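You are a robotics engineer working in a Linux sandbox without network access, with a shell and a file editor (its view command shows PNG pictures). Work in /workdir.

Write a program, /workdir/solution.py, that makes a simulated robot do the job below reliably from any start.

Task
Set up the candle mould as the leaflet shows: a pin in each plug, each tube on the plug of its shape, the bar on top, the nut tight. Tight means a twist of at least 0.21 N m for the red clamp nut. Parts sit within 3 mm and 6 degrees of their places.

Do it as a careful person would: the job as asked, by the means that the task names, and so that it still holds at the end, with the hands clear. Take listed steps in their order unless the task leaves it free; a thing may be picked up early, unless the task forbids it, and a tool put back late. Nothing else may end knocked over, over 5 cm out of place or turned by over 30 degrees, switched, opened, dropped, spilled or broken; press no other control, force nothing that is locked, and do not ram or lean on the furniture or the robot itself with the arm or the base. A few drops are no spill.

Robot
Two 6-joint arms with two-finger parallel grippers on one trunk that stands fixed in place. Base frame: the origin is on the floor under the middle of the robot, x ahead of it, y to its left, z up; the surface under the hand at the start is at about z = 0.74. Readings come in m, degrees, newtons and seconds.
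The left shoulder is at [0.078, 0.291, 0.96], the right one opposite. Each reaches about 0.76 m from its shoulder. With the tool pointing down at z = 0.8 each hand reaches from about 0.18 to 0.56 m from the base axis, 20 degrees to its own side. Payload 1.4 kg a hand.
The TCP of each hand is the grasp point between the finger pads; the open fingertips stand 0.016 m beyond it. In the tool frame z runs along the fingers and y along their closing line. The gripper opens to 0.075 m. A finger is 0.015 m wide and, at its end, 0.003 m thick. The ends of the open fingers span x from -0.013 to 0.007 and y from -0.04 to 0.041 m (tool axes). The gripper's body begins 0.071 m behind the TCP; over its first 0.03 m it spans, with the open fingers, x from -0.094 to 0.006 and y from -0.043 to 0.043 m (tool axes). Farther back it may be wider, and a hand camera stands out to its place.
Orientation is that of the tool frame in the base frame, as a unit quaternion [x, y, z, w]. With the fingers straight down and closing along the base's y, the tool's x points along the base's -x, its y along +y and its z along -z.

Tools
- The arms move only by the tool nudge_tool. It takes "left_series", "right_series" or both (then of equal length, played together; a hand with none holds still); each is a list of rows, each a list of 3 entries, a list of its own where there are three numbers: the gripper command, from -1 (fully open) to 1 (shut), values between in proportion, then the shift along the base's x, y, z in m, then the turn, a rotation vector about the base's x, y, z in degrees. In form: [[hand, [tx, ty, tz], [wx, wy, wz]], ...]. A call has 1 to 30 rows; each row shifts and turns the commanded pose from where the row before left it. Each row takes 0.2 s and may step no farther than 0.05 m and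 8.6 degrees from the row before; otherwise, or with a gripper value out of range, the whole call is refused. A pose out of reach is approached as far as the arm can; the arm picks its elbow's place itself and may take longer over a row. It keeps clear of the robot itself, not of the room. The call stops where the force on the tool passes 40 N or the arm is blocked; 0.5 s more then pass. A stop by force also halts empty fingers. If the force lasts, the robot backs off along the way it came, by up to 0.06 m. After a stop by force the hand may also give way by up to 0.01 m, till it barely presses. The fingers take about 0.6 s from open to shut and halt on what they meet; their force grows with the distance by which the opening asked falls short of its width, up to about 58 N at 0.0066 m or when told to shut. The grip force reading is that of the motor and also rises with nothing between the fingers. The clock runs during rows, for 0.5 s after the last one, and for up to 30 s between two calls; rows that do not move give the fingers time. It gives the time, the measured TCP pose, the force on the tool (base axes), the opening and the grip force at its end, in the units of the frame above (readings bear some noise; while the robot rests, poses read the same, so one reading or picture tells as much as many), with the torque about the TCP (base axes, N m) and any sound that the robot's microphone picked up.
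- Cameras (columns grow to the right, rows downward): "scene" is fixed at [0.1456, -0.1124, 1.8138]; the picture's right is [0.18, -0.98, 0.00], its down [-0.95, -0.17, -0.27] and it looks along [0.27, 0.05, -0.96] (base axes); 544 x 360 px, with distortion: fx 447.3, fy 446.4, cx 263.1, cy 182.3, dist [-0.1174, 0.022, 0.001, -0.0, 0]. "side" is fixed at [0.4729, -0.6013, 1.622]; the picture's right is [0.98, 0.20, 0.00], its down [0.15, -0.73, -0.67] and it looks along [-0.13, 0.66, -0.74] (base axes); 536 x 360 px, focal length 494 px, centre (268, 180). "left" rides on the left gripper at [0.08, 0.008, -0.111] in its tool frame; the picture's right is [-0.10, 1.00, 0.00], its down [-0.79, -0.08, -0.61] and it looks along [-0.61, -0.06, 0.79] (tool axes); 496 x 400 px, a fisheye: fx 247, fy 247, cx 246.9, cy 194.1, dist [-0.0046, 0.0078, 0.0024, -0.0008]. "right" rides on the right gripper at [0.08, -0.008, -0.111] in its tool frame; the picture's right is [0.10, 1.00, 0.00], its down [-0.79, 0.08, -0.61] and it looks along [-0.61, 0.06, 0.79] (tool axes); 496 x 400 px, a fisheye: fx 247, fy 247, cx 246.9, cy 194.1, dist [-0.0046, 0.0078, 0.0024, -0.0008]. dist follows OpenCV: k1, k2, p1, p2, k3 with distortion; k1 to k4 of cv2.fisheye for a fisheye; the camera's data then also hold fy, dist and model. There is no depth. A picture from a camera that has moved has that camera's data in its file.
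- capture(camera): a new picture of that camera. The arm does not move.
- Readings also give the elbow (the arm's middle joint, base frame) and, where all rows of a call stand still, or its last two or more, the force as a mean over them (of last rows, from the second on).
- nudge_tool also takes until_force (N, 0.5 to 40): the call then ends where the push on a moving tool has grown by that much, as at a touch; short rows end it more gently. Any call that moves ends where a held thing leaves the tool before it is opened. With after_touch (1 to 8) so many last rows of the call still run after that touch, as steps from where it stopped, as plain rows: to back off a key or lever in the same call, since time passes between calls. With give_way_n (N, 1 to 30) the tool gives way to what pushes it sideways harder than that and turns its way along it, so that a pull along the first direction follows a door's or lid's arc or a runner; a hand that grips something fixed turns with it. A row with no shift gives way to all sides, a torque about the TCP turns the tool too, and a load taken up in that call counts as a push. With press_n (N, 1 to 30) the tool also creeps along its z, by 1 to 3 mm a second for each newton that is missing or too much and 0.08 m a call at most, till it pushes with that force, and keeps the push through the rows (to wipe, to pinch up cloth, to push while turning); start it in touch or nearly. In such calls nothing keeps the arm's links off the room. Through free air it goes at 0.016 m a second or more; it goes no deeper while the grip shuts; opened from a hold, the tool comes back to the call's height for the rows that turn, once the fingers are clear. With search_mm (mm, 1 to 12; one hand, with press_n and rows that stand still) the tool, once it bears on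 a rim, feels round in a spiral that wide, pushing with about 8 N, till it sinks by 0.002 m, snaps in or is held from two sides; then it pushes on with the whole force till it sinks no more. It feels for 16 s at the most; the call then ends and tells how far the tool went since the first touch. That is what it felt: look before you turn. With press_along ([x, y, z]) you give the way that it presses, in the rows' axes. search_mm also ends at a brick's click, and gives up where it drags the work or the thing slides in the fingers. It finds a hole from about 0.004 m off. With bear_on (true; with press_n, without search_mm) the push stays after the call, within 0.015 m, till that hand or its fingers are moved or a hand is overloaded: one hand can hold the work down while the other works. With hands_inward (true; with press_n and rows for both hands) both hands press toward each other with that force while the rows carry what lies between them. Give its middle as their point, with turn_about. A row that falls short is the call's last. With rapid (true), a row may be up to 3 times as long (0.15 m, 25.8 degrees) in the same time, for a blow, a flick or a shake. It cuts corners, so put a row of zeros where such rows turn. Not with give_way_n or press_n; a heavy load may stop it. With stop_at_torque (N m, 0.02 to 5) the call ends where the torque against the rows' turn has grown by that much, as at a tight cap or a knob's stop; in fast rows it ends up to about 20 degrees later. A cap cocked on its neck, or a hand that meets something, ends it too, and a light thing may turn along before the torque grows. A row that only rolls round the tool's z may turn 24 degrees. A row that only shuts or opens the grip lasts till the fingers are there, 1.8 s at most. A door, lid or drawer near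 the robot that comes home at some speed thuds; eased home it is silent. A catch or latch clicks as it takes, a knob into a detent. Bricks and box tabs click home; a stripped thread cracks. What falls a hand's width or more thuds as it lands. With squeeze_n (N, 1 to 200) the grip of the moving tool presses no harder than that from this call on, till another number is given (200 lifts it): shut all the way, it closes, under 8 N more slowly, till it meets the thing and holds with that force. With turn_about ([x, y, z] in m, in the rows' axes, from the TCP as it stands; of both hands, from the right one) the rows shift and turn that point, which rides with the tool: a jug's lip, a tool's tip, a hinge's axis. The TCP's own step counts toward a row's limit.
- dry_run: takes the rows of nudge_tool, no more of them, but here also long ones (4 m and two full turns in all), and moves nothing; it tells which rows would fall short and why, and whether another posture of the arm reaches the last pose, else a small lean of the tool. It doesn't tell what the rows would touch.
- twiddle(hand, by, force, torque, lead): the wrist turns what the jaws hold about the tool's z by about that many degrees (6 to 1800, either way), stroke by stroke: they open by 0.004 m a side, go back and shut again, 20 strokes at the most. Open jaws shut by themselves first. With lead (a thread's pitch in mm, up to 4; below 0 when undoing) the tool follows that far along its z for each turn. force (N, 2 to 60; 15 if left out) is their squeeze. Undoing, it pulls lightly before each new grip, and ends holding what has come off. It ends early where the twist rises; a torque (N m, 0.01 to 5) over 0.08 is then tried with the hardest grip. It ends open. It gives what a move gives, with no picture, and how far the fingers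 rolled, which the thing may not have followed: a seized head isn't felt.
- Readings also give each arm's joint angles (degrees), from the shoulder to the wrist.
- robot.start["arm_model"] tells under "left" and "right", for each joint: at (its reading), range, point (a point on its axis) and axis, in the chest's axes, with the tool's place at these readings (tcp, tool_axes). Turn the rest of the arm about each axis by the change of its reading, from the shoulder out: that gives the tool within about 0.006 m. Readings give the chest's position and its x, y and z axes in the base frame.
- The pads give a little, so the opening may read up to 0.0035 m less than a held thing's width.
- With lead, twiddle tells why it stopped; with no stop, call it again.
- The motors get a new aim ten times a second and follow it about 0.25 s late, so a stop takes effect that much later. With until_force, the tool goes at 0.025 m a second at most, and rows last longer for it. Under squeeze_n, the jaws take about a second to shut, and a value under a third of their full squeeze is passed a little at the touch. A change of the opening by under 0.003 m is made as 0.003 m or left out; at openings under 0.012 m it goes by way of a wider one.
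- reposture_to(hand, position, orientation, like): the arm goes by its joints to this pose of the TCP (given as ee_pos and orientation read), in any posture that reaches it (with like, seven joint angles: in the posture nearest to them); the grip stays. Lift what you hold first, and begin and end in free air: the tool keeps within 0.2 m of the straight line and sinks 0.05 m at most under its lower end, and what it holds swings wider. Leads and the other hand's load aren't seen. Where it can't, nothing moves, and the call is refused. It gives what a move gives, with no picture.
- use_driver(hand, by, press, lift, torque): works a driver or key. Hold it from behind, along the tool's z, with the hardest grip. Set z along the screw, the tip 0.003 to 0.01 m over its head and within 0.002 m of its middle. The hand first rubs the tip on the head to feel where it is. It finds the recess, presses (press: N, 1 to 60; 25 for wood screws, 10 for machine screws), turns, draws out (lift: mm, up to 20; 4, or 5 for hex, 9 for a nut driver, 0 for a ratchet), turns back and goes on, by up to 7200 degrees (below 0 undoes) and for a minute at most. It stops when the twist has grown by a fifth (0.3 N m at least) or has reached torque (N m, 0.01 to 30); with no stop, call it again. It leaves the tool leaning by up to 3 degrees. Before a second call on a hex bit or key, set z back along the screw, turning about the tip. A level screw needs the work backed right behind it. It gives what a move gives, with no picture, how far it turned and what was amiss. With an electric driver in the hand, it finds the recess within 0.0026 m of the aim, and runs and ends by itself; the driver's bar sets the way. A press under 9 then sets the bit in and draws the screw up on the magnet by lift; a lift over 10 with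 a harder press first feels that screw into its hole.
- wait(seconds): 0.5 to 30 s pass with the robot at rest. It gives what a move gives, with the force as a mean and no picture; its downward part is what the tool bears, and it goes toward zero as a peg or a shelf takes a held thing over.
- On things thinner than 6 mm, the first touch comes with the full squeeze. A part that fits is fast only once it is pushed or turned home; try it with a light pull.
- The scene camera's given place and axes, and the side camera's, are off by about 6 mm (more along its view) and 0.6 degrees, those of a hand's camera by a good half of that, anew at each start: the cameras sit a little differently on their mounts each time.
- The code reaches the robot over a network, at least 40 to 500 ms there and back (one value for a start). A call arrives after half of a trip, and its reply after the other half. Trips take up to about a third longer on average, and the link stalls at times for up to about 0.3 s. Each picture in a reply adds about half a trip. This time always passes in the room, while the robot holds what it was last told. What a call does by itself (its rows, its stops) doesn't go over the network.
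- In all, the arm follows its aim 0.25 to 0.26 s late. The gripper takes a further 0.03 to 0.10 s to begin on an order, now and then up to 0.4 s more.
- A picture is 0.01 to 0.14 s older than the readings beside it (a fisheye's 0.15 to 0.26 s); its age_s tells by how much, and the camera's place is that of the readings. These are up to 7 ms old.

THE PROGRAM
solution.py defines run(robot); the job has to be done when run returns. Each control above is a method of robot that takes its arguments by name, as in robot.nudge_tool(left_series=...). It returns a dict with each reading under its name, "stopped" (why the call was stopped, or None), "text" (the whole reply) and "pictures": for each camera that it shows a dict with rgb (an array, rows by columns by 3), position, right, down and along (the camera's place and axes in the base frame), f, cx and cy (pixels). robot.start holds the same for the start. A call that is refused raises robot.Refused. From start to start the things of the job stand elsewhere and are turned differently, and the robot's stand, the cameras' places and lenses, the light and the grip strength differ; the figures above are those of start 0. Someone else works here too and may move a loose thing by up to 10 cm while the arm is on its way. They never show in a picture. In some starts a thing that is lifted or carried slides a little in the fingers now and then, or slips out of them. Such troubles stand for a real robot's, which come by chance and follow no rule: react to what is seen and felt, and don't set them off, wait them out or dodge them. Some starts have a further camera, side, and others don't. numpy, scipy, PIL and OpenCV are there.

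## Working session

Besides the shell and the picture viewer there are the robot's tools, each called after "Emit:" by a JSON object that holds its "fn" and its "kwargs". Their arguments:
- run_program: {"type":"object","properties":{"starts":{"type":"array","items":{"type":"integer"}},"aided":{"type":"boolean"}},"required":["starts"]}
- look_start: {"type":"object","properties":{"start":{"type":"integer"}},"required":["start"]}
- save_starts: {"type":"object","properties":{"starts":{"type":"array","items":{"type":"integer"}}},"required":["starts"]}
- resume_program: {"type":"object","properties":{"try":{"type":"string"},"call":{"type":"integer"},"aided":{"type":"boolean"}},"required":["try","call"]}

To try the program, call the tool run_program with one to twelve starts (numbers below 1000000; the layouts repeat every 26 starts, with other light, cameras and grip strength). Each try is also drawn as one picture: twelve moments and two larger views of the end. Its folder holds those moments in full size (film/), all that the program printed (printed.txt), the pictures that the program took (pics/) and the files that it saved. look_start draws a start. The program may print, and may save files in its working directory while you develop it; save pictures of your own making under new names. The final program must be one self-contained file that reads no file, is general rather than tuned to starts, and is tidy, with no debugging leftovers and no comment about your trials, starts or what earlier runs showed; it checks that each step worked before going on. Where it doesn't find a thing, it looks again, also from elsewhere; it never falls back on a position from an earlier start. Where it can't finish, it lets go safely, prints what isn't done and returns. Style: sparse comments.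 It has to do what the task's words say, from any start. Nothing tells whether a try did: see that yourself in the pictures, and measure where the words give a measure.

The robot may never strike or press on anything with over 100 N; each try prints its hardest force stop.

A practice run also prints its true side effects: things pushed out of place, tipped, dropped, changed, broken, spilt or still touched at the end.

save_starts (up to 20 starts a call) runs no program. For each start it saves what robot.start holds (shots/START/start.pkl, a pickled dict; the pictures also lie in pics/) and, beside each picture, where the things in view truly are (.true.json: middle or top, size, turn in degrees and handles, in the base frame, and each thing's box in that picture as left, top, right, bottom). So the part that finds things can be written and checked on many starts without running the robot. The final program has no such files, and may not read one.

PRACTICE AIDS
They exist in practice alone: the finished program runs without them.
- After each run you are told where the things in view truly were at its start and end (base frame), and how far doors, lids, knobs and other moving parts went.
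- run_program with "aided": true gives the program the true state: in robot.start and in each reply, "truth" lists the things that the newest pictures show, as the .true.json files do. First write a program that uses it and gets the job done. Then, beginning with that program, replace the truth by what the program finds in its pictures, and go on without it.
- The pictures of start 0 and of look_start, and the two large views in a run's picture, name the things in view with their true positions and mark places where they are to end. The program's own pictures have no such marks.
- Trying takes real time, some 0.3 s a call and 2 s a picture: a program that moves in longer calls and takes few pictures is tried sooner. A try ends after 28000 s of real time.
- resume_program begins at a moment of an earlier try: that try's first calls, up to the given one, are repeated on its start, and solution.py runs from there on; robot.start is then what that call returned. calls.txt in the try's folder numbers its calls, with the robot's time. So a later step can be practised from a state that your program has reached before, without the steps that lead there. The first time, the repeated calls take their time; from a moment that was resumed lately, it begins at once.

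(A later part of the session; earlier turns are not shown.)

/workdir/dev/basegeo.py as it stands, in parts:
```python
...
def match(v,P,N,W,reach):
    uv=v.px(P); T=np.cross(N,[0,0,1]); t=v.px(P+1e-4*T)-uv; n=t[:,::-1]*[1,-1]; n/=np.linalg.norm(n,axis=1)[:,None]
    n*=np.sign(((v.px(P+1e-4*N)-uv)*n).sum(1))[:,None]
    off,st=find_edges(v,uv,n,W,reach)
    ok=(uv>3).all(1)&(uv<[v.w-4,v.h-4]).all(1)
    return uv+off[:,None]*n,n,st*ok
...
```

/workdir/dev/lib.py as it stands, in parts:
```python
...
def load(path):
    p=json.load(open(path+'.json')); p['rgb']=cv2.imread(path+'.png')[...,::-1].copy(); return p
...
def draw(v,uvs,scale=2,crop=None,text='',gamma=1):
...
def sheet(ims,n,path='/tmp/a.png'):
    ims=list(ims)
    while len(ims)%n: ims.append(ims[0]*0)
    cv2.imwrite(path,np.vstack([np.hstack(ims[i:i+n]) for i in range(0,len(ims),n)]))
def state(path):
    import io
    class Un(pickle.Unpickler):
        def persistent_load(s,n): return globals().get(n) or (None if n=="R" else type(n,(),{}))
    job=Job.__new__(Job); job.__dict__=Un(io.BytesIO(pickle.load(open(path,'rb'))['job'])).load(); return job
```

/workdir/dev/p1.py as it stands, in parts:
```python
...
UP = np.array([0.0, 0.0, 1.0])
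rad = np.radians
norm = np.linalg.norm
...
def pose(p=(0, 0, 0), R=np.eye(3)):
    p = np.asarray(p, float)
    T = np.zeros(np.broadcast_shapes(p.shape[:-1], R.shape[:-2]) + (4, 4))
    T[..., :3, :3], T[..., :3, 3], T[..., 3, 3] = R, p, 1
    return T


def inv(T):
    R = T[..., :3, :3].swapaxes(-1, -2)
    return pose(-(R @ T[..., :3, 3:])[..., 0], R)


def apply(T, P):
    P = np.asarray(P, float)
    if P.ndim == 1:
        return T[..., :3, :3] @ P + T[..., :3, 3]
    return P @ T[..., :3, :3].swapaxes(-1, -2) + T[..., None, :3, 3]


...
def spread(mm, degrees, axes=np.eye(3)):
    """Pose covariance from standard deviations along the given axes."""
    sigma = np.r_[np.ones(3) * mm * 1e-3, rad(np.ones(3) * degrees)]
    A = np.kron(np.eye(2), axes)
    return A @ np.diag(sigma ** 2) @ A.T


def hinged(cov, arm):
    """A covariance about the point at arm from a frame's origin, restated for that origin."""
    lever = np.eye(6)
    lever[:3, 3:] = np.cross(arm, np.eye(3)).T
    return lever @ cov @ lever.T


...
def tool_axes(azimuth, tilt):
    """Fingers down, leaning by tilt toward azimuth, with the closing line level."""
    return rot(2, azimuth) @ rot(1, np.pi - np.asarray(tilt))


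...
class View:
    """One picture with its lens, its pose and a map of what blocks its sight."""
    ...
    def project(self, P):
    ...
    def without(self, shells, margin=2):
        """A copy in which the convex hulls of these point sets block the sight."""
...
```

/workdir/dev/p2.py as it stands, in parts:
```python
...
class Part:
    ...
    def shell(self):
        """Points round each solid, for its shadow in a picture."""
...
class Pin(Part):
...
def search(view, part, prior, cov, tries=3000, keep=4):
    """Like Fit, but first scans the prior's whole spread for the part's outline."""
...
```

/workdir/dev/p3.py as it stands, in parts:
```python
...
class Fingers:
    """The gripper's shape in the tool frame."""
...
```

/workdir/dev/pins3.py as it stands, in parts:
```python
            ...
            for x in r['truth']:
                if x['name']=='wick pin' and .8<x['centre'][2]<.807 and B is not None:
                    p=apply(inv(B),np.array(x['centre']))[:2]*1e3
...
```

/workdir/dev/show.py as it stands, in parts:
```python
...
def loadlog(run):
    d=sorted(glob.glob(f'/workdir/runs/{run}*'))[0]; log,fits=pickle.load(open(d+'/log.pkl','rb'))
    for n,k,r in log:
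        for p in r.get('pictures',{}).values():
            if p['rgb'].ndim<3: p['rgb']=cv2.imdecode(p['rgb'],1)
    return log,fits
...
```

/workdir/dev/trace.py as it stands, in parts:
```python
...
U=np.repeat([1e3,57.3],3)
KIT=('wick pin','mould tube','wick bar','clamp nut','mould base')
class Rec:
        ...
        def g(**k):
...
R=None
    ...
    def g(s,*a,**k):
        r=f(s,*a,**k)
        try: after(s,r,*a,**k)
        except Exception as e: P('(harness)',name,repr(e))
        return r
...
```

```bash
cd /workdir/runs; ls 010_start0; grep -E "check|hold|grasp|STOP|gap" 010_start0/trace.txt 010_start0/printed.txt 2>/dev/null | grep -v "fit" | tail -22 | cut -c1-200; cd ../dev; python3 - <<'E'
from show import *
log,_=loadlog('020_start2')
for i in (164,165,166,168):
    print(i,log[i][2]['text'][:700].replace('\n',' | '))
    print([ (t['centre'],t['yaw'],t['tilt']) for t in log[i][2].get('truth',[]) if 'square mould' in t['name']])
E
```

```text
calls.txt
film
film.png
log.pkl
pics
printed.txt
solution.py
state0.pkl
state1.pkl
state2.pkl
state3.pkl
state4.pkl
state5.pkl
trace.txt
010_start0/trace.txt:[72 165s]   gap 0.0 -> 2.7 force 58.1
010_start0/trace.txt:[77 176s]  check [ 0.9 -0.1 49.4  0.2 -0.3 -0.1] gap 0.0027 hold [-0.4  0.2  0.8  0.  -0.4  0. ]
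010_start0/trace.txt:[79 178s]  check [ 0.6 -0.2 25.5 -0.  -0.5  0.2] gap 0.0027 hold [-0.4  0.1  0.9 -0.1 -0.4  0.1]
010_start0/trace.txt:[85 188s]  check [ 4.5 -4.2 15.8 -0.6 -0.9 -0. ] gap 0.0027 hold [-0.5  0.1  1.  -0.  -0.5  0.1]
010_start0/trace.txt:[88 192s]  check [-0.7  0.4 25.  -0.1 -0.2  0.3] gap 0.0027 hold [-0.5  0.2  1.2 -0.1 -0.5  0.1]
010_start0/trace.txt:[91 197s]  check [ 0.7 -0.8 11.7  0.2 -0.2  0. ] gap 0.0027 hold [-0.4  0.2  1.4 -0.1 -0.5  0.1]
010_start0/trace.txt:[94 201s]  check [-1.3  0.9 25.2  0.2 -0.2  0.1] gap 0.0027 hold [-0.5  0.2  1.5 -0.1 -0.6  0.1]
010_start0/trace.txt:[103 218s]   gap 14.0 -> 13.5 force 0.1
010_start0/trace.txt:[108 232s]   gap 20.0 -> 19.8 force 0.1
010_start0/trace.txt:[118 255s]   gap 0.0 -> 2.7 force 58.2
010_start0/trace.txt:[123 265s]  check [ 1.5  3.5 38.8  0.8 -0.2 -0.4] gap 0.0027 hold [ 0.6 -0.2  1.3 -0.1 -0.3  0.1]
010_start0/trace.txt:[125 268s]  check [-0.4  1.1 22.8  0.2  0.3 -0.1] gap 0.0027 hold [ 0.6 -0.2  1.5 -0.1 -0.4  0.2]
010_start0/trace.txt:[133 282s]   gap 14.0 -> 13.8 force 0.0
010_start0/trace.txt:[136 288s]   gap 20.0 -> 19.8 force 0.0
010_start0/trace.txt:[149 312s]   gap 0.0 -> 3.0 force 58.8
010_start0/trace.txt:[154 322s]  check [-0.4  2.1 42.2  0.8  0.1  0.1] gap 0.003 hold [-1.1 -0.1 -0.2  0.1 -0.2 -0. ]
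010_start0/trace.txt:[156 325s]  check [ 0.1  0.1 24.2  0.  -0.1 -0.2] gap 0.003 hold [-1.1 -0.1 -0.1 -0.1 -0.3  0.1]
010_start0/trace.txt:[164 339s]   gap 14.0 -> 13.8 force 0.2
010_start0/trace.txt:[167 345s]   gap 58.0 -> 57.6 force 0.1
010_start0/trace.txt:[174 357s]   gap 0.0 -> 41.7 force 28.5
010_start0/printed.txt:    grasp = self.pick(self.tubes[k], pose((Base.SEATS[k], 0, Base.PLATE)), 0.105)
010_start0/printed.txt:    self.see_load(hand, hand.look(), grasp)
164 time: 353.9 | left_ee_pos: [0.6402, 0.3045, 0.7972] | left_orientation: [0.213, 0.939, -0.042, 0.268] | left_ft_force: [7.3, 1.0, 0.4] | left_mean force: [3.79, 0.74, -0.25] | left_wrist_torque: [0.0, 0.07, -0.01] | left_finger_gap: 0.0415 | left_grip_force: 27.7 | left_joint angles: [-2.2, 61.6, 0.0, 55.6, 33.5, 77.8, -24.5] | left_elbow: [0.3119, 0.3089, 1.0851] | right_ee_pos: [0.2244, -0.5104, 1.0751] | right_orientation: [0.426, 0.872, -0.079, 0.227] | right_ft_force: [-0.1, 0.4, 0.4] | right_mean force: [0.26, -0.12, -0.07] | right_wrist_torque: [0.0, 0.02, -0.01] | right_finger_gap: 0.0135 | right_grip_force: 0.0 | right_joint angles: [-54.4, -13.2, 0.0, 95.9, 69.8, 85.7, -1.3] | right_elbow: [0.037, -0.2669, 1.217] | lef
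[([0.642, 0.306, 0.775], 155.0, 0)]
165 time: 356.8 | left_ee_pos: [0.6406, 0.3057, 0.8274] | left_orientation: [0.212, 0.939, -0.042, 0.269] | left_ft_force: [0.9, -0.1, -2.6] | left_wrist_torque: [-0.01, -0.01, 0.01] | left_finger_gap: 0.0415 | left_grip_force: 28.0 | left_joint angles: [-2.3, 59.7, 0.0, 52.5, 38.4, 77.8, -24.5] | left_elbow: [0.3083, 0.3101, 1.0931] | right_ee_pos: [0.2244, -0.5104, 1.0751] | right_orientation: [0.426, 0.872, -0.079, 0.227] | right_ft_force: [0.8, 0.2, 0.2] | right_wrist_torque: [-0.01, 0.0, 0.0] | right_finger_gap: 0.0135 | right_grip_force: 0.1 | right_joint angles: [-54.4, -13.2, 0.0, 95.9, 69.8, 85.7, -1.4] | right_elbow: [0.037, -0.2669, 1.217] | left joints allow a turn about the tool's z of: [90.0, -140.0] | chest position
[([0.643, 0.306, 0.805], 155.0, 0)]
166 time: 359.2 | left_ee_pos: [0.6445, 0.307, 0.854] | left_orientation: [0.212, 0.936, -0.042, 0.278] | left_ft_force: [2.3, 0.0, 0.2] | left_wrist_torque: [0.01, 0.05, -0.01] | left_finger_gap: 0.0168 | left_grip_force: 0.2 | left_joint angles: [-2.4, 58.7, 0.0, 48.6, 42.3, 77.5, -24.6] | left_elbow: [0.3049, 0.3101, 1.0972] | right_ee_pos: [0.2244, -0.5105, 1.0751] | right_orientation: [0.426, 0.872, -0.079, 0.227] | right_ft_force: [0.1, -0.5, -1.4] | right_wrist_torque: [0.0, -0.03, 0.0] | right_finger_gap: 0.0135 | right_grip_force: 0.1 | right_joint angles: [-54.5, -13.2, 0.0, 95.9, 69.8, 85.7, -1.3] | right_elbow: [0.037, -0.2669, 1.217] | left joints allow a turn about the tool's z of: [90.0, -140.0] | chest position: [0
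[([0.642, 0.304, 0.775], 156.0, 0)]
168 taken
[([0.642, 0.304, 0.775], 156.0, 0)]
```

```bash
cd /workdir/dev; cat > slides.py <<'E'
"""true motion of held things relative to the (read) tool"""
from lib import *
def slides(run):
    log,_=pickle.load(open(run+'/log.pkl','rb')); ref={}
    for i,(n,k,r) in enumerate(log):
        for s in ('left','right'):
            if s+'_ee_pos' not in r or 'truth' not in r: continue
            if r[s+'_grip_force']<8 or r[s+'_finger_gap']<.001:
                if s in ref and ref[s][3] and 'left the tool' in str(r.get('stopped')): print(run[-12:],i,'SLIP',ref[s][0],'last z',ref[s][3]['centre'][2],'->',[(t['centre'],t['tilt']) for t in r['truth'] if t['name']==ref[s][0] and norm(np.subtract(t['centre'],ref[s][3]['centre']))<.1 and (t['name']!='wick pin' or t['tilt']>5)])
                ref.pop(s,None); continue
            T=pose(r[s+'_ee_pos'],Rotation.from_quat(r[s+'_orientation']).as_matrix())
            c=[t for t in r['truth'] if any(w in t['name'] for w in ('wick pin','mould tube','wick bar','clamp nut'))]
            if not c: continue
            t=min(c,key=lambda t:norm(apply(inv(T),np.array(t['centre']))*(1,2,1))); p=apply(inv(T),np.array(t['centre']))
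            if norm(p)>.07: continue
            if s in ref and ref[s][0]==t['name'] and norm(p-ref[s][1])>.0045: print(run[-12:],i,'SLIDE',t['name'],'world',(T[:3,:3]@(p-ref[s][1])*1e3).round(),'tool',((p-ref[s][1])*1e3).round(),'tilt',ref[s][2],t['tilt'],'z',ref[s][3]['centre'][2],t['centre'][2],'moved %.0f'%(1e3*norm(np.subtract(t['centre'],ref[s][3]['centre']))))
            ref[s]=(t['name'],p,t['tilt'],t)
for a in sys.argv[1:]:
    for run in sorted(glob.glob('/workdir/runs/'+a+'*')):
        if os.path.exists(run+'/log.pkl'): slides(run)
E
python3 slides.py 010 016 020
```

```text
s/010_start0 45 SLIDE wick pin world [ 1. -4. -2.] tool [ 3. -4.  0.] tilt 3 1 z 0.84 0.854 moved 210
s/010_start0 76 SLIDE wick pin world [ 2. -4. -3.] tool [ 2. -5.  3.] tilt 2 1 z 0.843 0.854 moved 234
s/010_start0 122 SLIDE wick pin world [-1. -9.  3.] tool [ -3. -10.  -2.] tilt 2 3 z 0.851 0.845 moved 299
s/010_start0 153 SLIDE wick pin world [ 0. -8.  3.] tool [-3. -8. -1.] tilt 3 3 z 0.846 0.848 moved 330
s/010_start0 175 SLIDE square mould tube world [ -3.  -1. -15.] tool [ 7.  1. 13.] tilt 0 0 z 0.775 0.79 moved 16
s/010_start8 154 SLIDE wick pin world [-0. -0.  7.] tool [-4. -1. -5.] tilt 2 2 z 0.805 0.805 moved 0
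s/010_start8 170 SLIDE oval mould tube world [-2. -4. -1.] tool [ 2. -4.  0.] tilt 2 0 z 0.816 0.897 moved 249
s/010_start8 176 SLIDE wick pin world [-1.  0. 10.] tool [-5.  0. -9.] tilt 2 2 z 0.805 0.805 moved 0
s/010_start8 202 SLIDE wick pin world [ 0. -0.  8.] tool [-3. -1. -8.] tilt 2 2 z 0.805 0.805 moved 0
s/010_start8 225 SLIDE hexagonal mould tube world [-1.  0.  4.] tool [-2.  1. -4.] tilt 2 1 z 0.819 0.896 moved 355
s/010_start8 234 SLIDE wick pin world [-1. -1. 10.] tool [-5.  0. -9.] tilt 3 3 z 0.805 0.805 moved 0
s/010_start8 250 SLIDE wick bar world [-1.  4.  1.] tool [-4.  1.  1.] tilt 1 1 z 0.788 0.879 moved 163
s/020_start0 45 SLIDE wick pin world [ 2. -4. -1.] tool [ 2. -4.  0.] tilt 3 0 z 0.84 0.854 moved 215
s/020_start0 71 SLIDE wick pin world [ 2. -4. -3.] tool [ 2. -5.  2.] tilt 4 0 z 0.841 0.856 moved 240
s/020_start0 100 SLIDE wick pin world [ -0. -10.   2.] tool [ -3. -10.  -0.] tilt 4 3 z 0.835 0.855 moved 297
s/020_start0 127 SLIDE wick pin world [-0. -7.  3.] tool [-2. -7. -1.] tilt 4 3 z 0.839 0.852 moved 331
s/020_start0 158 SLIDE wick pin world [-0. -0.  6.] tool [-2. -0. -6.] tilt 1 1 z 0.805 0.805 moved 0
s/020_start0 174 SLIDE oval mould tube world [2. 4. 2.] tool [-3.  4. -0.] tilt 0 0 z 0.824 0.9 moved 115
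s/020_start0 180 SLIDE wick pin world [-1.  0.  8.] tool [-4. -0. -7.] tilt 1 1 z 0.805 0.805 moved 0
s/020_start0 197 SLIDE round mould tube world [-1. -6. -3.] tool [-5. -2.  5.] tilt 0 2 z 0.823 0.896 moved 129
s/020_start0 203 SLIDE wick pin world [ 0. -1.  7.] tool [-3.  0. -7.] tilt 2 2 z 0.805 0.805 moved 0
s/020_start0 232 SLIDE hexagonal mould tube world [7. 2. 1.] tool [-3.  7. -1.] tilt 0 0 z 0.823 0.899 moved 405
s/020_start0 240 SLIDE wick pin world [1. 2. 9.] tool [-2.  2. -8.] tilt 1 1 z 0.805 0.805 moved 0
s/020_start0 260 SLIDE wick bar world [-3. -5.  0.] tool [-4. -3. -1.] tilt 0 1 z 0.793 0.882 moved 156
s/020_start0 270 SLIDE wick bar world [0. 5. 0.] tool [ 5.  1. -0.] tilt 1 0 z 0.854 0.855 moved 2
s/020_start0 279 SLIDE wick bar world [-0.  5.  0.] tool [5. 0. 0.] tilt 1 0 z 0.854 0.855 moved 2
s/020_start0 296 SLIDE wick bar world [-0. -5. -0.] tool [-5. -1. -0.] tilt 0 0 z 0.855 0.855 moved 2
s/020_start0 297 SLIDE wick bar world [1. 5. 0.] tool [5. 1. 0.] tilt 0 0 z 0.855 0.855 moved 2
s/020_start0 306 SLIDE wick bar world [1. 5. 1.] tool [5. 1. 0.] tilt 3 1 z 0.853 0.854 moved 2
s/020_start0 307 SLIDE wick bar world [-1. -5. -2.] tool [-5. -2.  1.] tilt 1 2 z 0.854 0.865 moved 11
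s/020_start0 315 SLIDE wick bar world [ 1.  5. -0.] tool [5. 1. 1.] tilt 3 1 z 0.853 0.854 moved 2
s/020_start0 324 SLIDE wick bar world [ 1.  5. -0.] tool [5. 1. 1.] tilt 3 2 z 0.853 0.853 moved 2
s/020_start0 340 SLIDE wick bar world [ 1.  5. -0.] tool [5. 1. 1.] tilt 3 2 z 0.853 0.853 moved 2
s/020_start0 349 SLIDE wick bar world [ 1.  6. -0.] tool [6. 1. 1.] tilt 2 0 z 0.854 0.854 moved 2
s/020_start0 358 SLIDE wick bar world [1. 6. 0.] tool [ 6.  2. -0.] tilt 2 1 z 0.853 0.854 moved 2
s/020_start0 367 SLIDE wick bar world [0. 6. 0.] tool [5. 1. 0.] tilt 0 0 z 0.855 0.855 moved 2
s/020_start0 376 SLIDE wick bar world [1. 6. 1.] tool [ 5.  1. -0.] tilt 1 1 z 0.854 0.855 moved 2
s/020_start0 377 SLIDE wick bar world [-1. -4. -2.] tool [-4. -1.  2.] tilt 1 1 z 0.855 0.867 moved 12
s/020_start0 385 SLIDE wick bar world [ 1.  6. -1.] tool [5. 1. 1.] tilt 3 2 z 0.853 0.853 moved 2
s/020_start0 386 SLIDE wick bar world [-1. -4. -0.] tool [-4. -1. -0.] tilt 2 2 z 0.853 0.866 moved 13
s/020_start0 394 SLIDE wick bar world [1. 5. 0.] tool [5. 1. 0.] tilt 3 2 z 0.852 0.853 moved 2
s/020_start0 405 SLIDE wick bar world [-0.  5. -0.] tool [5. 0. 1.] tilt 3 2 z 0.853 0.853 moved 2
s/020_start0 406 SLIDE wick bar world [-1. -5. -0.] tool [-5. -1. -0.] tilt 2 4 z 0.853 0.852 moved 2
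s/020_start0 407 SLIDE wick bar world [-0.  5.  1.] tool [ 5.  0. -0.] tilt 4 2 z 0.852 0.854 moved 3
s/020_start0 414 SLIDE wick bar world [1. 5. 0.] tool [ 4.  1. -0.] tilt 2 1 z 0.853 0.854 moved 2
s/020_start0 415 SLIDE wick bar world [-1. -5. -0.] tool [-5. -1. -0.] tilt 1 3 z 0.854 0.853 moved 2
s/020_start0 416 SLIDE wick bar world [1. 5. 0.] tool [5. 1. 0.] tilt 3 1 z 0.853 0.854 moved 2
s/020_start0 425 SLIDE wick bar world [-1.  5.  0.] tool [5. 0. 0.] tilt 0 0 z 0.855 0.855 moved 2
s/020_start0 434 SLIDE wick bar world [-0.  5.  0.] tool [5. 1. 0.] tilt 0 0 z 0.855 0.855 moved 2
s/020_start0 442 SLIDE wick bar world [ 0. -5. -1.] tool [-5. -0. -0.] tilt 0 1 z 0.855 0.855 moved 2
s/020_start0 443 SLIDE wick bar world [-0.  5.  0.] tool [5. 1. 0.] tilt 1 0 z 0.855 0.855 moved 2
s/020_start0 452 SLIDE wick bar world [-0.  6.  1.] tool [ 6.  0. -0.] tilt 3 2 z 0.853 0.854 moved 2
s/020_start0 453 SLIDE wick bar world [-0. -5. -1.] tool [-5. -1.  1.] tilt 2 2 z 0.854 0.866 moved 12
s/020_start0 461 SLIDE wick bar world [-0.  5.  1.] tool [ 5.  0. -0.] tilt 1 0 z 0.855 0.855 moved 2
s/020_start1 46 SLIDE wick pin world [ 6. -8. -3.] tool [  3. -10.   1.] tilt 3 2 z 0.841 0.85 moved 344
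s/020_start1 70 SLIDE wick pin world [ 5. -9. -2.] tool [ -1. -10.   3.] tilt 3 1 z 0.841 0.851 moved 286
s/020_start1 93 SLIDE wick pin world [ 3. -7. -0.] tool [-1. -8.  1.] tilt 3 1 z 0.839 0.851 moved 200
s/020_start1 118 SLIDE wick pin world [ 2. -6. -0.] tool [ 0. -7.  0.] tilt 4 1 z 0.839 0.853 moved 152
s/020_start1 142 SLIDE square mould tube world [-1. -8. -8.] tool [-2. -0. 11.] tilt 1 0 z 0.821 0.901 moved 207
s/020_start1 148 SLIDE wick pin world [-0. -0.  8.] tool [-5. -1. -7.] tilt 2 2 z 0.805 0.805 moved 0
s/020_start1 173 SLIDE oval mould tube world [-16.   1.  10.] tool [-6. 15. -8.] tilt 1 1 z 0.824 0.901 moved 341
s/020_start1 179 SLIDE wick pin world [-1.  2.  8.] tool [-6.  0. -5.] tilt 3 3 z 0.805 0.805 moved 0
s/020_start1 199 SLIDE round mould tube world [ 1. -8. -3.] tool [-5. -1.  7.] tilt 0 1 z 0.822 0.902 moved 221
s/020_start1 223 SLIDE hexagonal mould tube world [-3. -5. -6.] tool [ 2. -5.  7.] tilt 0 0 z 0.824 0.898 moved 270
s/020_start1 237 SLIDE wick pin world [ 3.  0. 11.] tool [-8.  3. -7.] tilt 3 3 z 0.805 0.805 moved 0
s/020_start1 261 SLIDE wick bar world [-2.  5.  1.] tool [-5.  2.  0.] tilt 0 1 z 0.793 0.881 moved 135
s/020_start1 269 SLIDE wick bar world [-1.  6. -1.] tool [-5.  1.  2.] tilt 0 2 z 0.855 0.846 moved 9
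s/020_start1 287 SLIDE red clamp nut world [-0. -6. -0.] tool [ 5.  3. -1.] tilt 0 1 z 0.796 0.886 moved 264
s/020_start1 333 SLIDE red clamp nut world [ 8. -6. -1.] tool [ -4. -10.   2.] tilt 0 0 z 0.855 0.855 moved 0
s/020_start1 339 SLIDE red clamp nut world [ 6. -8. -2.] tool [ -1. -10.   2.] tilt 0 0 z 0.855 0.854 moved 1
s/020_start1 344 SLIDE red clamp nut world [ 6. -8. -1.] tool [ -1. -10.   1.] tilt 0 0 z 0.854 0.854 moved 0
s/020_start1 359 SLIDE red clamp nut world [ 6. -8. -1.] tool [ -1. -10.   1.] tilt 0 0 z 0.853 0.853 moved 0
s/020_start1 364 SLIDE red clamp nut world [ 6. -8. -1.] tool [ -1. -10.   2.] tilt 0 0 z 0.853 0.853 moved 0
s/020_start1 369 SLIDE red clamp nut world [ 6. -7. -2.] tool [-1. -9.  2.] tilt 0 0 z 0.853 0.853 moved 0
s/020_start1 374 SLIDE red clamp nut world [ 6. -7. -2.] tool [-1. -9.  3.] tilt 0 0 z 0.853 0.852 moved 1
s/020_start1 379 SLIDE red clamp nut world [ 6. -8. -1.] tool [ -1. -10.   2.] tilt 0 0 z 0.852 0.852 moved 0
s/020_start1 384 SLIDE red clamp nut world [ 6. -8. -1.] tool [ -1. -10.   1.] tilt 0 0 z 0.852 0.852 moved 0
s/020_start1 389 SLIDE red clamp nut world [ 6. -7. -2.] tool [-1. -9.  3.] tilt 0 0 z 0.852 0.851 moved 1
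s/020_start1 394 SLIDE red clamp nut world [ 6. -7. -2.] tool [-1. -9.  2.] tilt 0 0 z 0.851 0.851 moved 0
s/020_start1 399 SLIDE red clamp nut world [ 6. -8. -1.] tool [ -1. -10.   1.] tilt 0 0 z 0.851 0.851 moved 0
s/020_start1 404 SLIDE red clamp nut world [ 6. -8. -2.] tool [ -1. -10.   3.] tilt 0 0 z 0.851 0.85 moved 1
s/020_start1 409 SLIDE red clamp nut world [ 6. -7. -1.] tool [-1. -9.  1.] tilt 0 0 z 0.85 0.85 moved 0
s/020_start1 414 SLIDE red clamp nut world [ 6. -8. -1.] tool [ -2. -10.   2.] tilt 0 0 z 0.85 0.85 moved 0
s/020_start1 419 SLIDE red clamp nut world [ 7. -7. -2.] tool [ -2. -10.   3.] tilt 0 0 z 0.85 0.849 moved 1
s/020_start1 424 SLIDE red clamp nut world [ 6. -7. -1.] tool [-2. -9.  2.] tilt 0 0 z 0.849 0.849 moved 0
s/020_start1 429 SLIDE red clamp nut world [ 7. -8. -1.] tool [ -2. -10.   1.] tilt 0 0 z 0.849 0.849 moved 0
s/020_start1 478 SLIDE red clamp nut world [ 6. -7. -1.] tool [-2. -9.  1.] tilt 0 0 z 0.848 0.848 moved 0
s/020_start1 483 SLIDE red clamp nut world [ 5. -8. -1.] tool [-1. -9.  1.] tilt 0 0 z 0.848 0.848 moved 0
s/020_start1 488 SLIDE red clamp nut world [ 7. -7. -1.] tool [ -2. -10.   2.] tilt 0 0 z 0.848 0.848 moved 0
s/020_start1 498 SLIDE red clamp nut world [  0. -10.  -2.] tool [ 5. -9. -0.] tilt 0 0 z 0.847 0.847 moved 0
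/020_start10 95 SLIDE wick pin world [-2. -1.  7.] tool [-3. -1. -7.] tilt 3 1 z 0.839 0.855 moved 330
/020_start10 121 SLIDE wick pin world [-2. -1.  7.] tool [-4. -1. -6.] tilt 4 3 z 0.836 0.854 moved 264
/020_start13 50 SLIDE wick pin world [-0. -7. -1.] tool [ 3. -6. -1.] tilt 3 1 z 0.84 0.857 moved 146
/020_start13 84 SLIDE wick pin world [ 2. -7. -3.] tool [ 3. -8.  1.] tilt 3 1 z 0.84 0.852 moved 197
/020_start13 112 SLIDE wick pin world [ 5. -9. -1.] tool [ -1. -10.   2.] tilt 3 0 z 0.838 0.845 moved 290
/020_start18 68 SLIDE wick pin world [0. 5. 1.] tool [-0.  5. -1.] tilt 2 17 z 0.84 0.867 moved 331
s/020_start2 45 SLIDE wick pin world [-4.  2. -1.] tool [ 3.  3. -1.] tilt 3 1 z 0.84 0.854 moved 174
s/020_start2 71 SLIDE oval mould tube world [ 0.  5. -1.] tool [1. 5. 1.] tilt 0 1 z 0.823 0.816 moved 218
s/020_start2 89 SLIDE wick pin world [-0. -5.  5.] tool [-4. -5. -3.] tilt 3 2 z 0.837 0.852 moved 181
s/020_start2 117 SLIDE wick pin world [ 0. -5.  5.] tool [-4. -5. -3.] tilt 3 3 z 0.842 0.852 moved 236
s/020_start2 142 SLIDE wick pin world [ 1. -7.  7.] tool [-7. -6. -3.] tilt 3 2 z 0.841 0.852 moved 288
s/020_start2 166 SLIP square mould tube last z 0.805 -> [([0.642, 0.304, 0.775], 0)]
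```

```bash
cd /workdir/dev
cat > held.py <<'E'
"""collect pictures of held pins: (run, call, view in tool frame, hold, pinch, up)"""
from show import *
import re
def cases(pat='020'):
    out=[]
    for run in sorted(glob.glob('/workdir/runs/'+pat+'*')):
        log,_=loadlog(run.split('/')[-1]+'/'[:0]) if 0 else (None,None)
        log,_=pickle.load(open(run+'/log.pkl','rb')); j=state(run+'/state1.pkl'); g=None
        for l in open(run+'/trace.txt'):
            m=re.match(r'\[(\d+) .*grasp (\w+).* (left|right) tilt (\d+) pinch \[ *\S+ +\S+ +(\S+)\]',l)
            if m: g=m.groups(); k=0
            m=re.match(r'\[(\d+) \S+  check',l)
            if m and g[1]=='pin':
                n=int(m[1]); h=j.hands[g[2]=='right']; p=dict(log[n][2]['pictures'][g[2]]); p['rgb']=cv2.imdecode(p['rgb'],1)
                v=View(p,h.gains); v.T=h.mount; v=v.without(Fingers(.0027).shell()); pt=np.array((-.002,0,.005))
                G=pose(float(g[4])*1e-3*UP,tool_axes(0,rad(float(g[3]))))@pose(-pt)
                out.append((run[-2:]+':%d'%n,k,v,inv(G),pt)); k+=1
    return out
if __name__=='__main__':
    C=cases(); pickle.dump([(a,k,v.__dict__,H,p) for a,k,v,H,p in C],open('/tmp/held.pkl','wb')); print(len(C))
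    ims=[]
    for name,k,v,H,pt in C:
        if k<2:
            u=v.project(apply(H,UP*.018)); ims.append(draw(v,[(v.project(apply(H,np.array([(0,.005,0),(0,-.005,0)]))),(0,255,0))],2.2,(*u,36,110),name,.8))
    sheet(ims[:66],22)
E
python3 held.py
```

```text
81
```

View /tmp/a.png

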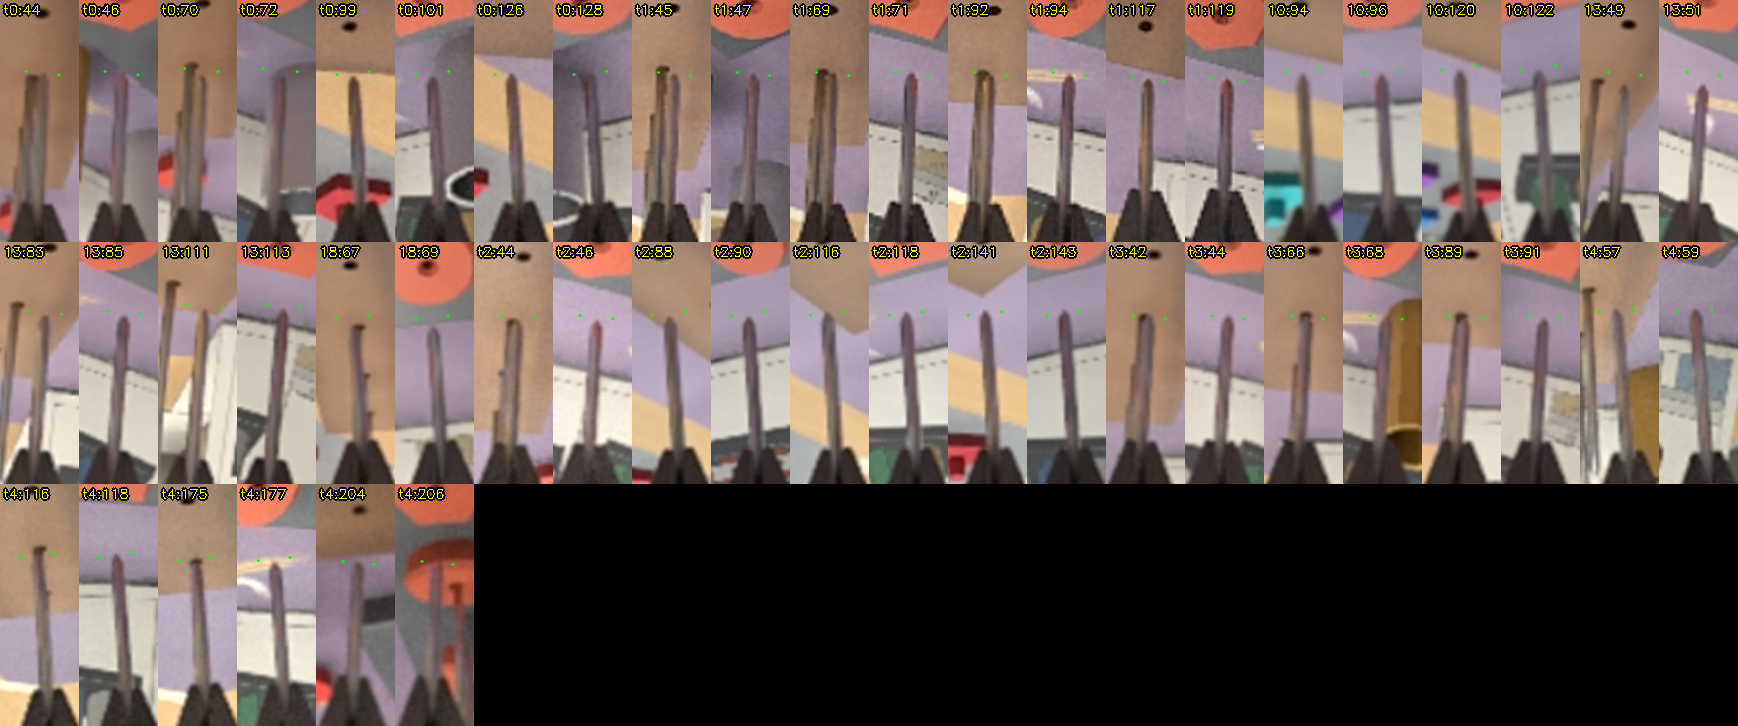

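```bash
cd /workdir/dev; cat > t6.py <<'E'
from lib import *
from multiprocessing import Pool
cv2.setNumThreads(1)
C=[c for c in pickle.load(open('/tmp/held.pkl','rb')) if c[1]==1]
def one(c):
    name,k,d,H,pt=c; v=View.__new__(View); v.__dict__=d; part=Pin(); out=[]
    for s in np.arange(-24,25,3)*1e-3:
        prior=H@pose(-s*UP); cov=hinged(spread((1.2,.5,1.2),(.6,1.5,.6)),pt-prior[:3,3])
        f=search(v,part,prior,cov,300,1); tot=f.support/max(f.quality,1e-6)
        out.append((f.support,tot,f.surprise,-(inv(H)@f.T)[2,3]*1e3))
    return name,np.array(out)
with Pool(2) as p: R=p.map(one,C)
pickle.dump(R,open('/tmp/t6.pkl','wb'))
for th in (.3,.4,.5,.6):
    print(th,[int(o[np.argmax(o[:,0]-th*o[:,1]-.1*o[:,2]),3].round()) for n,o in R])
for n,o in R[:12]:
    m=o[:,0]-.5*o[:,1]-.1*o[:,2]; print(n,(m-m.max()).round(1)[3:14],round(o[8,0]/o[8,1],2))
E
time python3 t6.py
```

```text
0.3 [0, 4, 0, 0, 0, 4, 0, 0, 0, 0, -3, 1, 0, -1, 2, 1, 2, 2, 4, 4, 4, 2, 2, 0, 3]
0.4 [0, 4, 0, 0, 0, 4, 0, 0, 0, 0, -3, 1, 0, -1, 2, 1, 2, 2, 4, 4, 2, 2, 2, 0, 3]
0.5 [0, 1, 0, 0, 0, 2, 0, 0, 0, 0, -3, 1, 0, -1, 2, 1, 2, 2, 4, 4, 2, 2, 1, 0, 3]
0.6 [0, 1, 0, 0, 0, 2, 0, 0, 0, 0, -3, 1, 0, -1, 2, 1, 2, 2, 4, 4, 2, 2, 1, 0, 3]
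t0:46 [-2.8 -3.3 -2.8 -1.8 -1.5  0.  -0.4 -1.2 -2.4 -4.  -3.2] 0.71
t0:72 [-2.4 -2.6 -2.2 -2.3 -0.7  0.  -0.1 -0.1 -3.6 -2.9 -3.3] 0.52
t0:101 [-5.  -5.  -4.2 -2.6 -0.9  0.  -0.5 -1.5 -4.6 -6.2 -5. ] 0.78
t0:128 [-3.7 -2.9 -2.9 -1.3 -0.5  0.  -0.5 -0.8 -2.6 -3.2 -3.4] 0.72
t1:47 [-4.4 -5.4 -4.  -3.1 -0.7  0.  -0.8 -1.9 -3.8 -4.3 -5.3] 0.76
t1:71 [-4.4 -4.9 -5.1 -2.1 -0.7 -0.1  0.  -0.  -1.  -3.1 -3.7] 0.84
t1:94 [-5.2 -4.4 -3.7 -2.4 -0.7  0.  -1.1 -1.1 -3.5 -4.5 -5.1] 0.85
t1:119 [-5.3 -4.8 -3.7 -2.5 -1.1  0.  -0.2 -0.1 -0.4 -1.7 -3.5] 0.87
10:96 [-5.2 -4.4 -5.2 -3.1 -0.4  0.  -0.3 -0.8 -5.9 -6.  -6. ] 0.81
10:122 [-4.9 -4.4 -3.9 -3.2 -1.3  0.  -0.3 -1.6 -5.8 -6.7 -6.4] 0.66
13:51 [-4.3 -5.  -2.1 -0.7  0.  -0.5 -0.8 -6.4 -5.5 -4.2 -4.2] 0.86
13:85 [-5.  -3.9 -3.7 -2.1 -0.7 -0.   0.  -0.9 -4.9 -4.6 -6. ] 0.83
real	0m5.614s
user	0m9.655s
sys	0m0.380s
```

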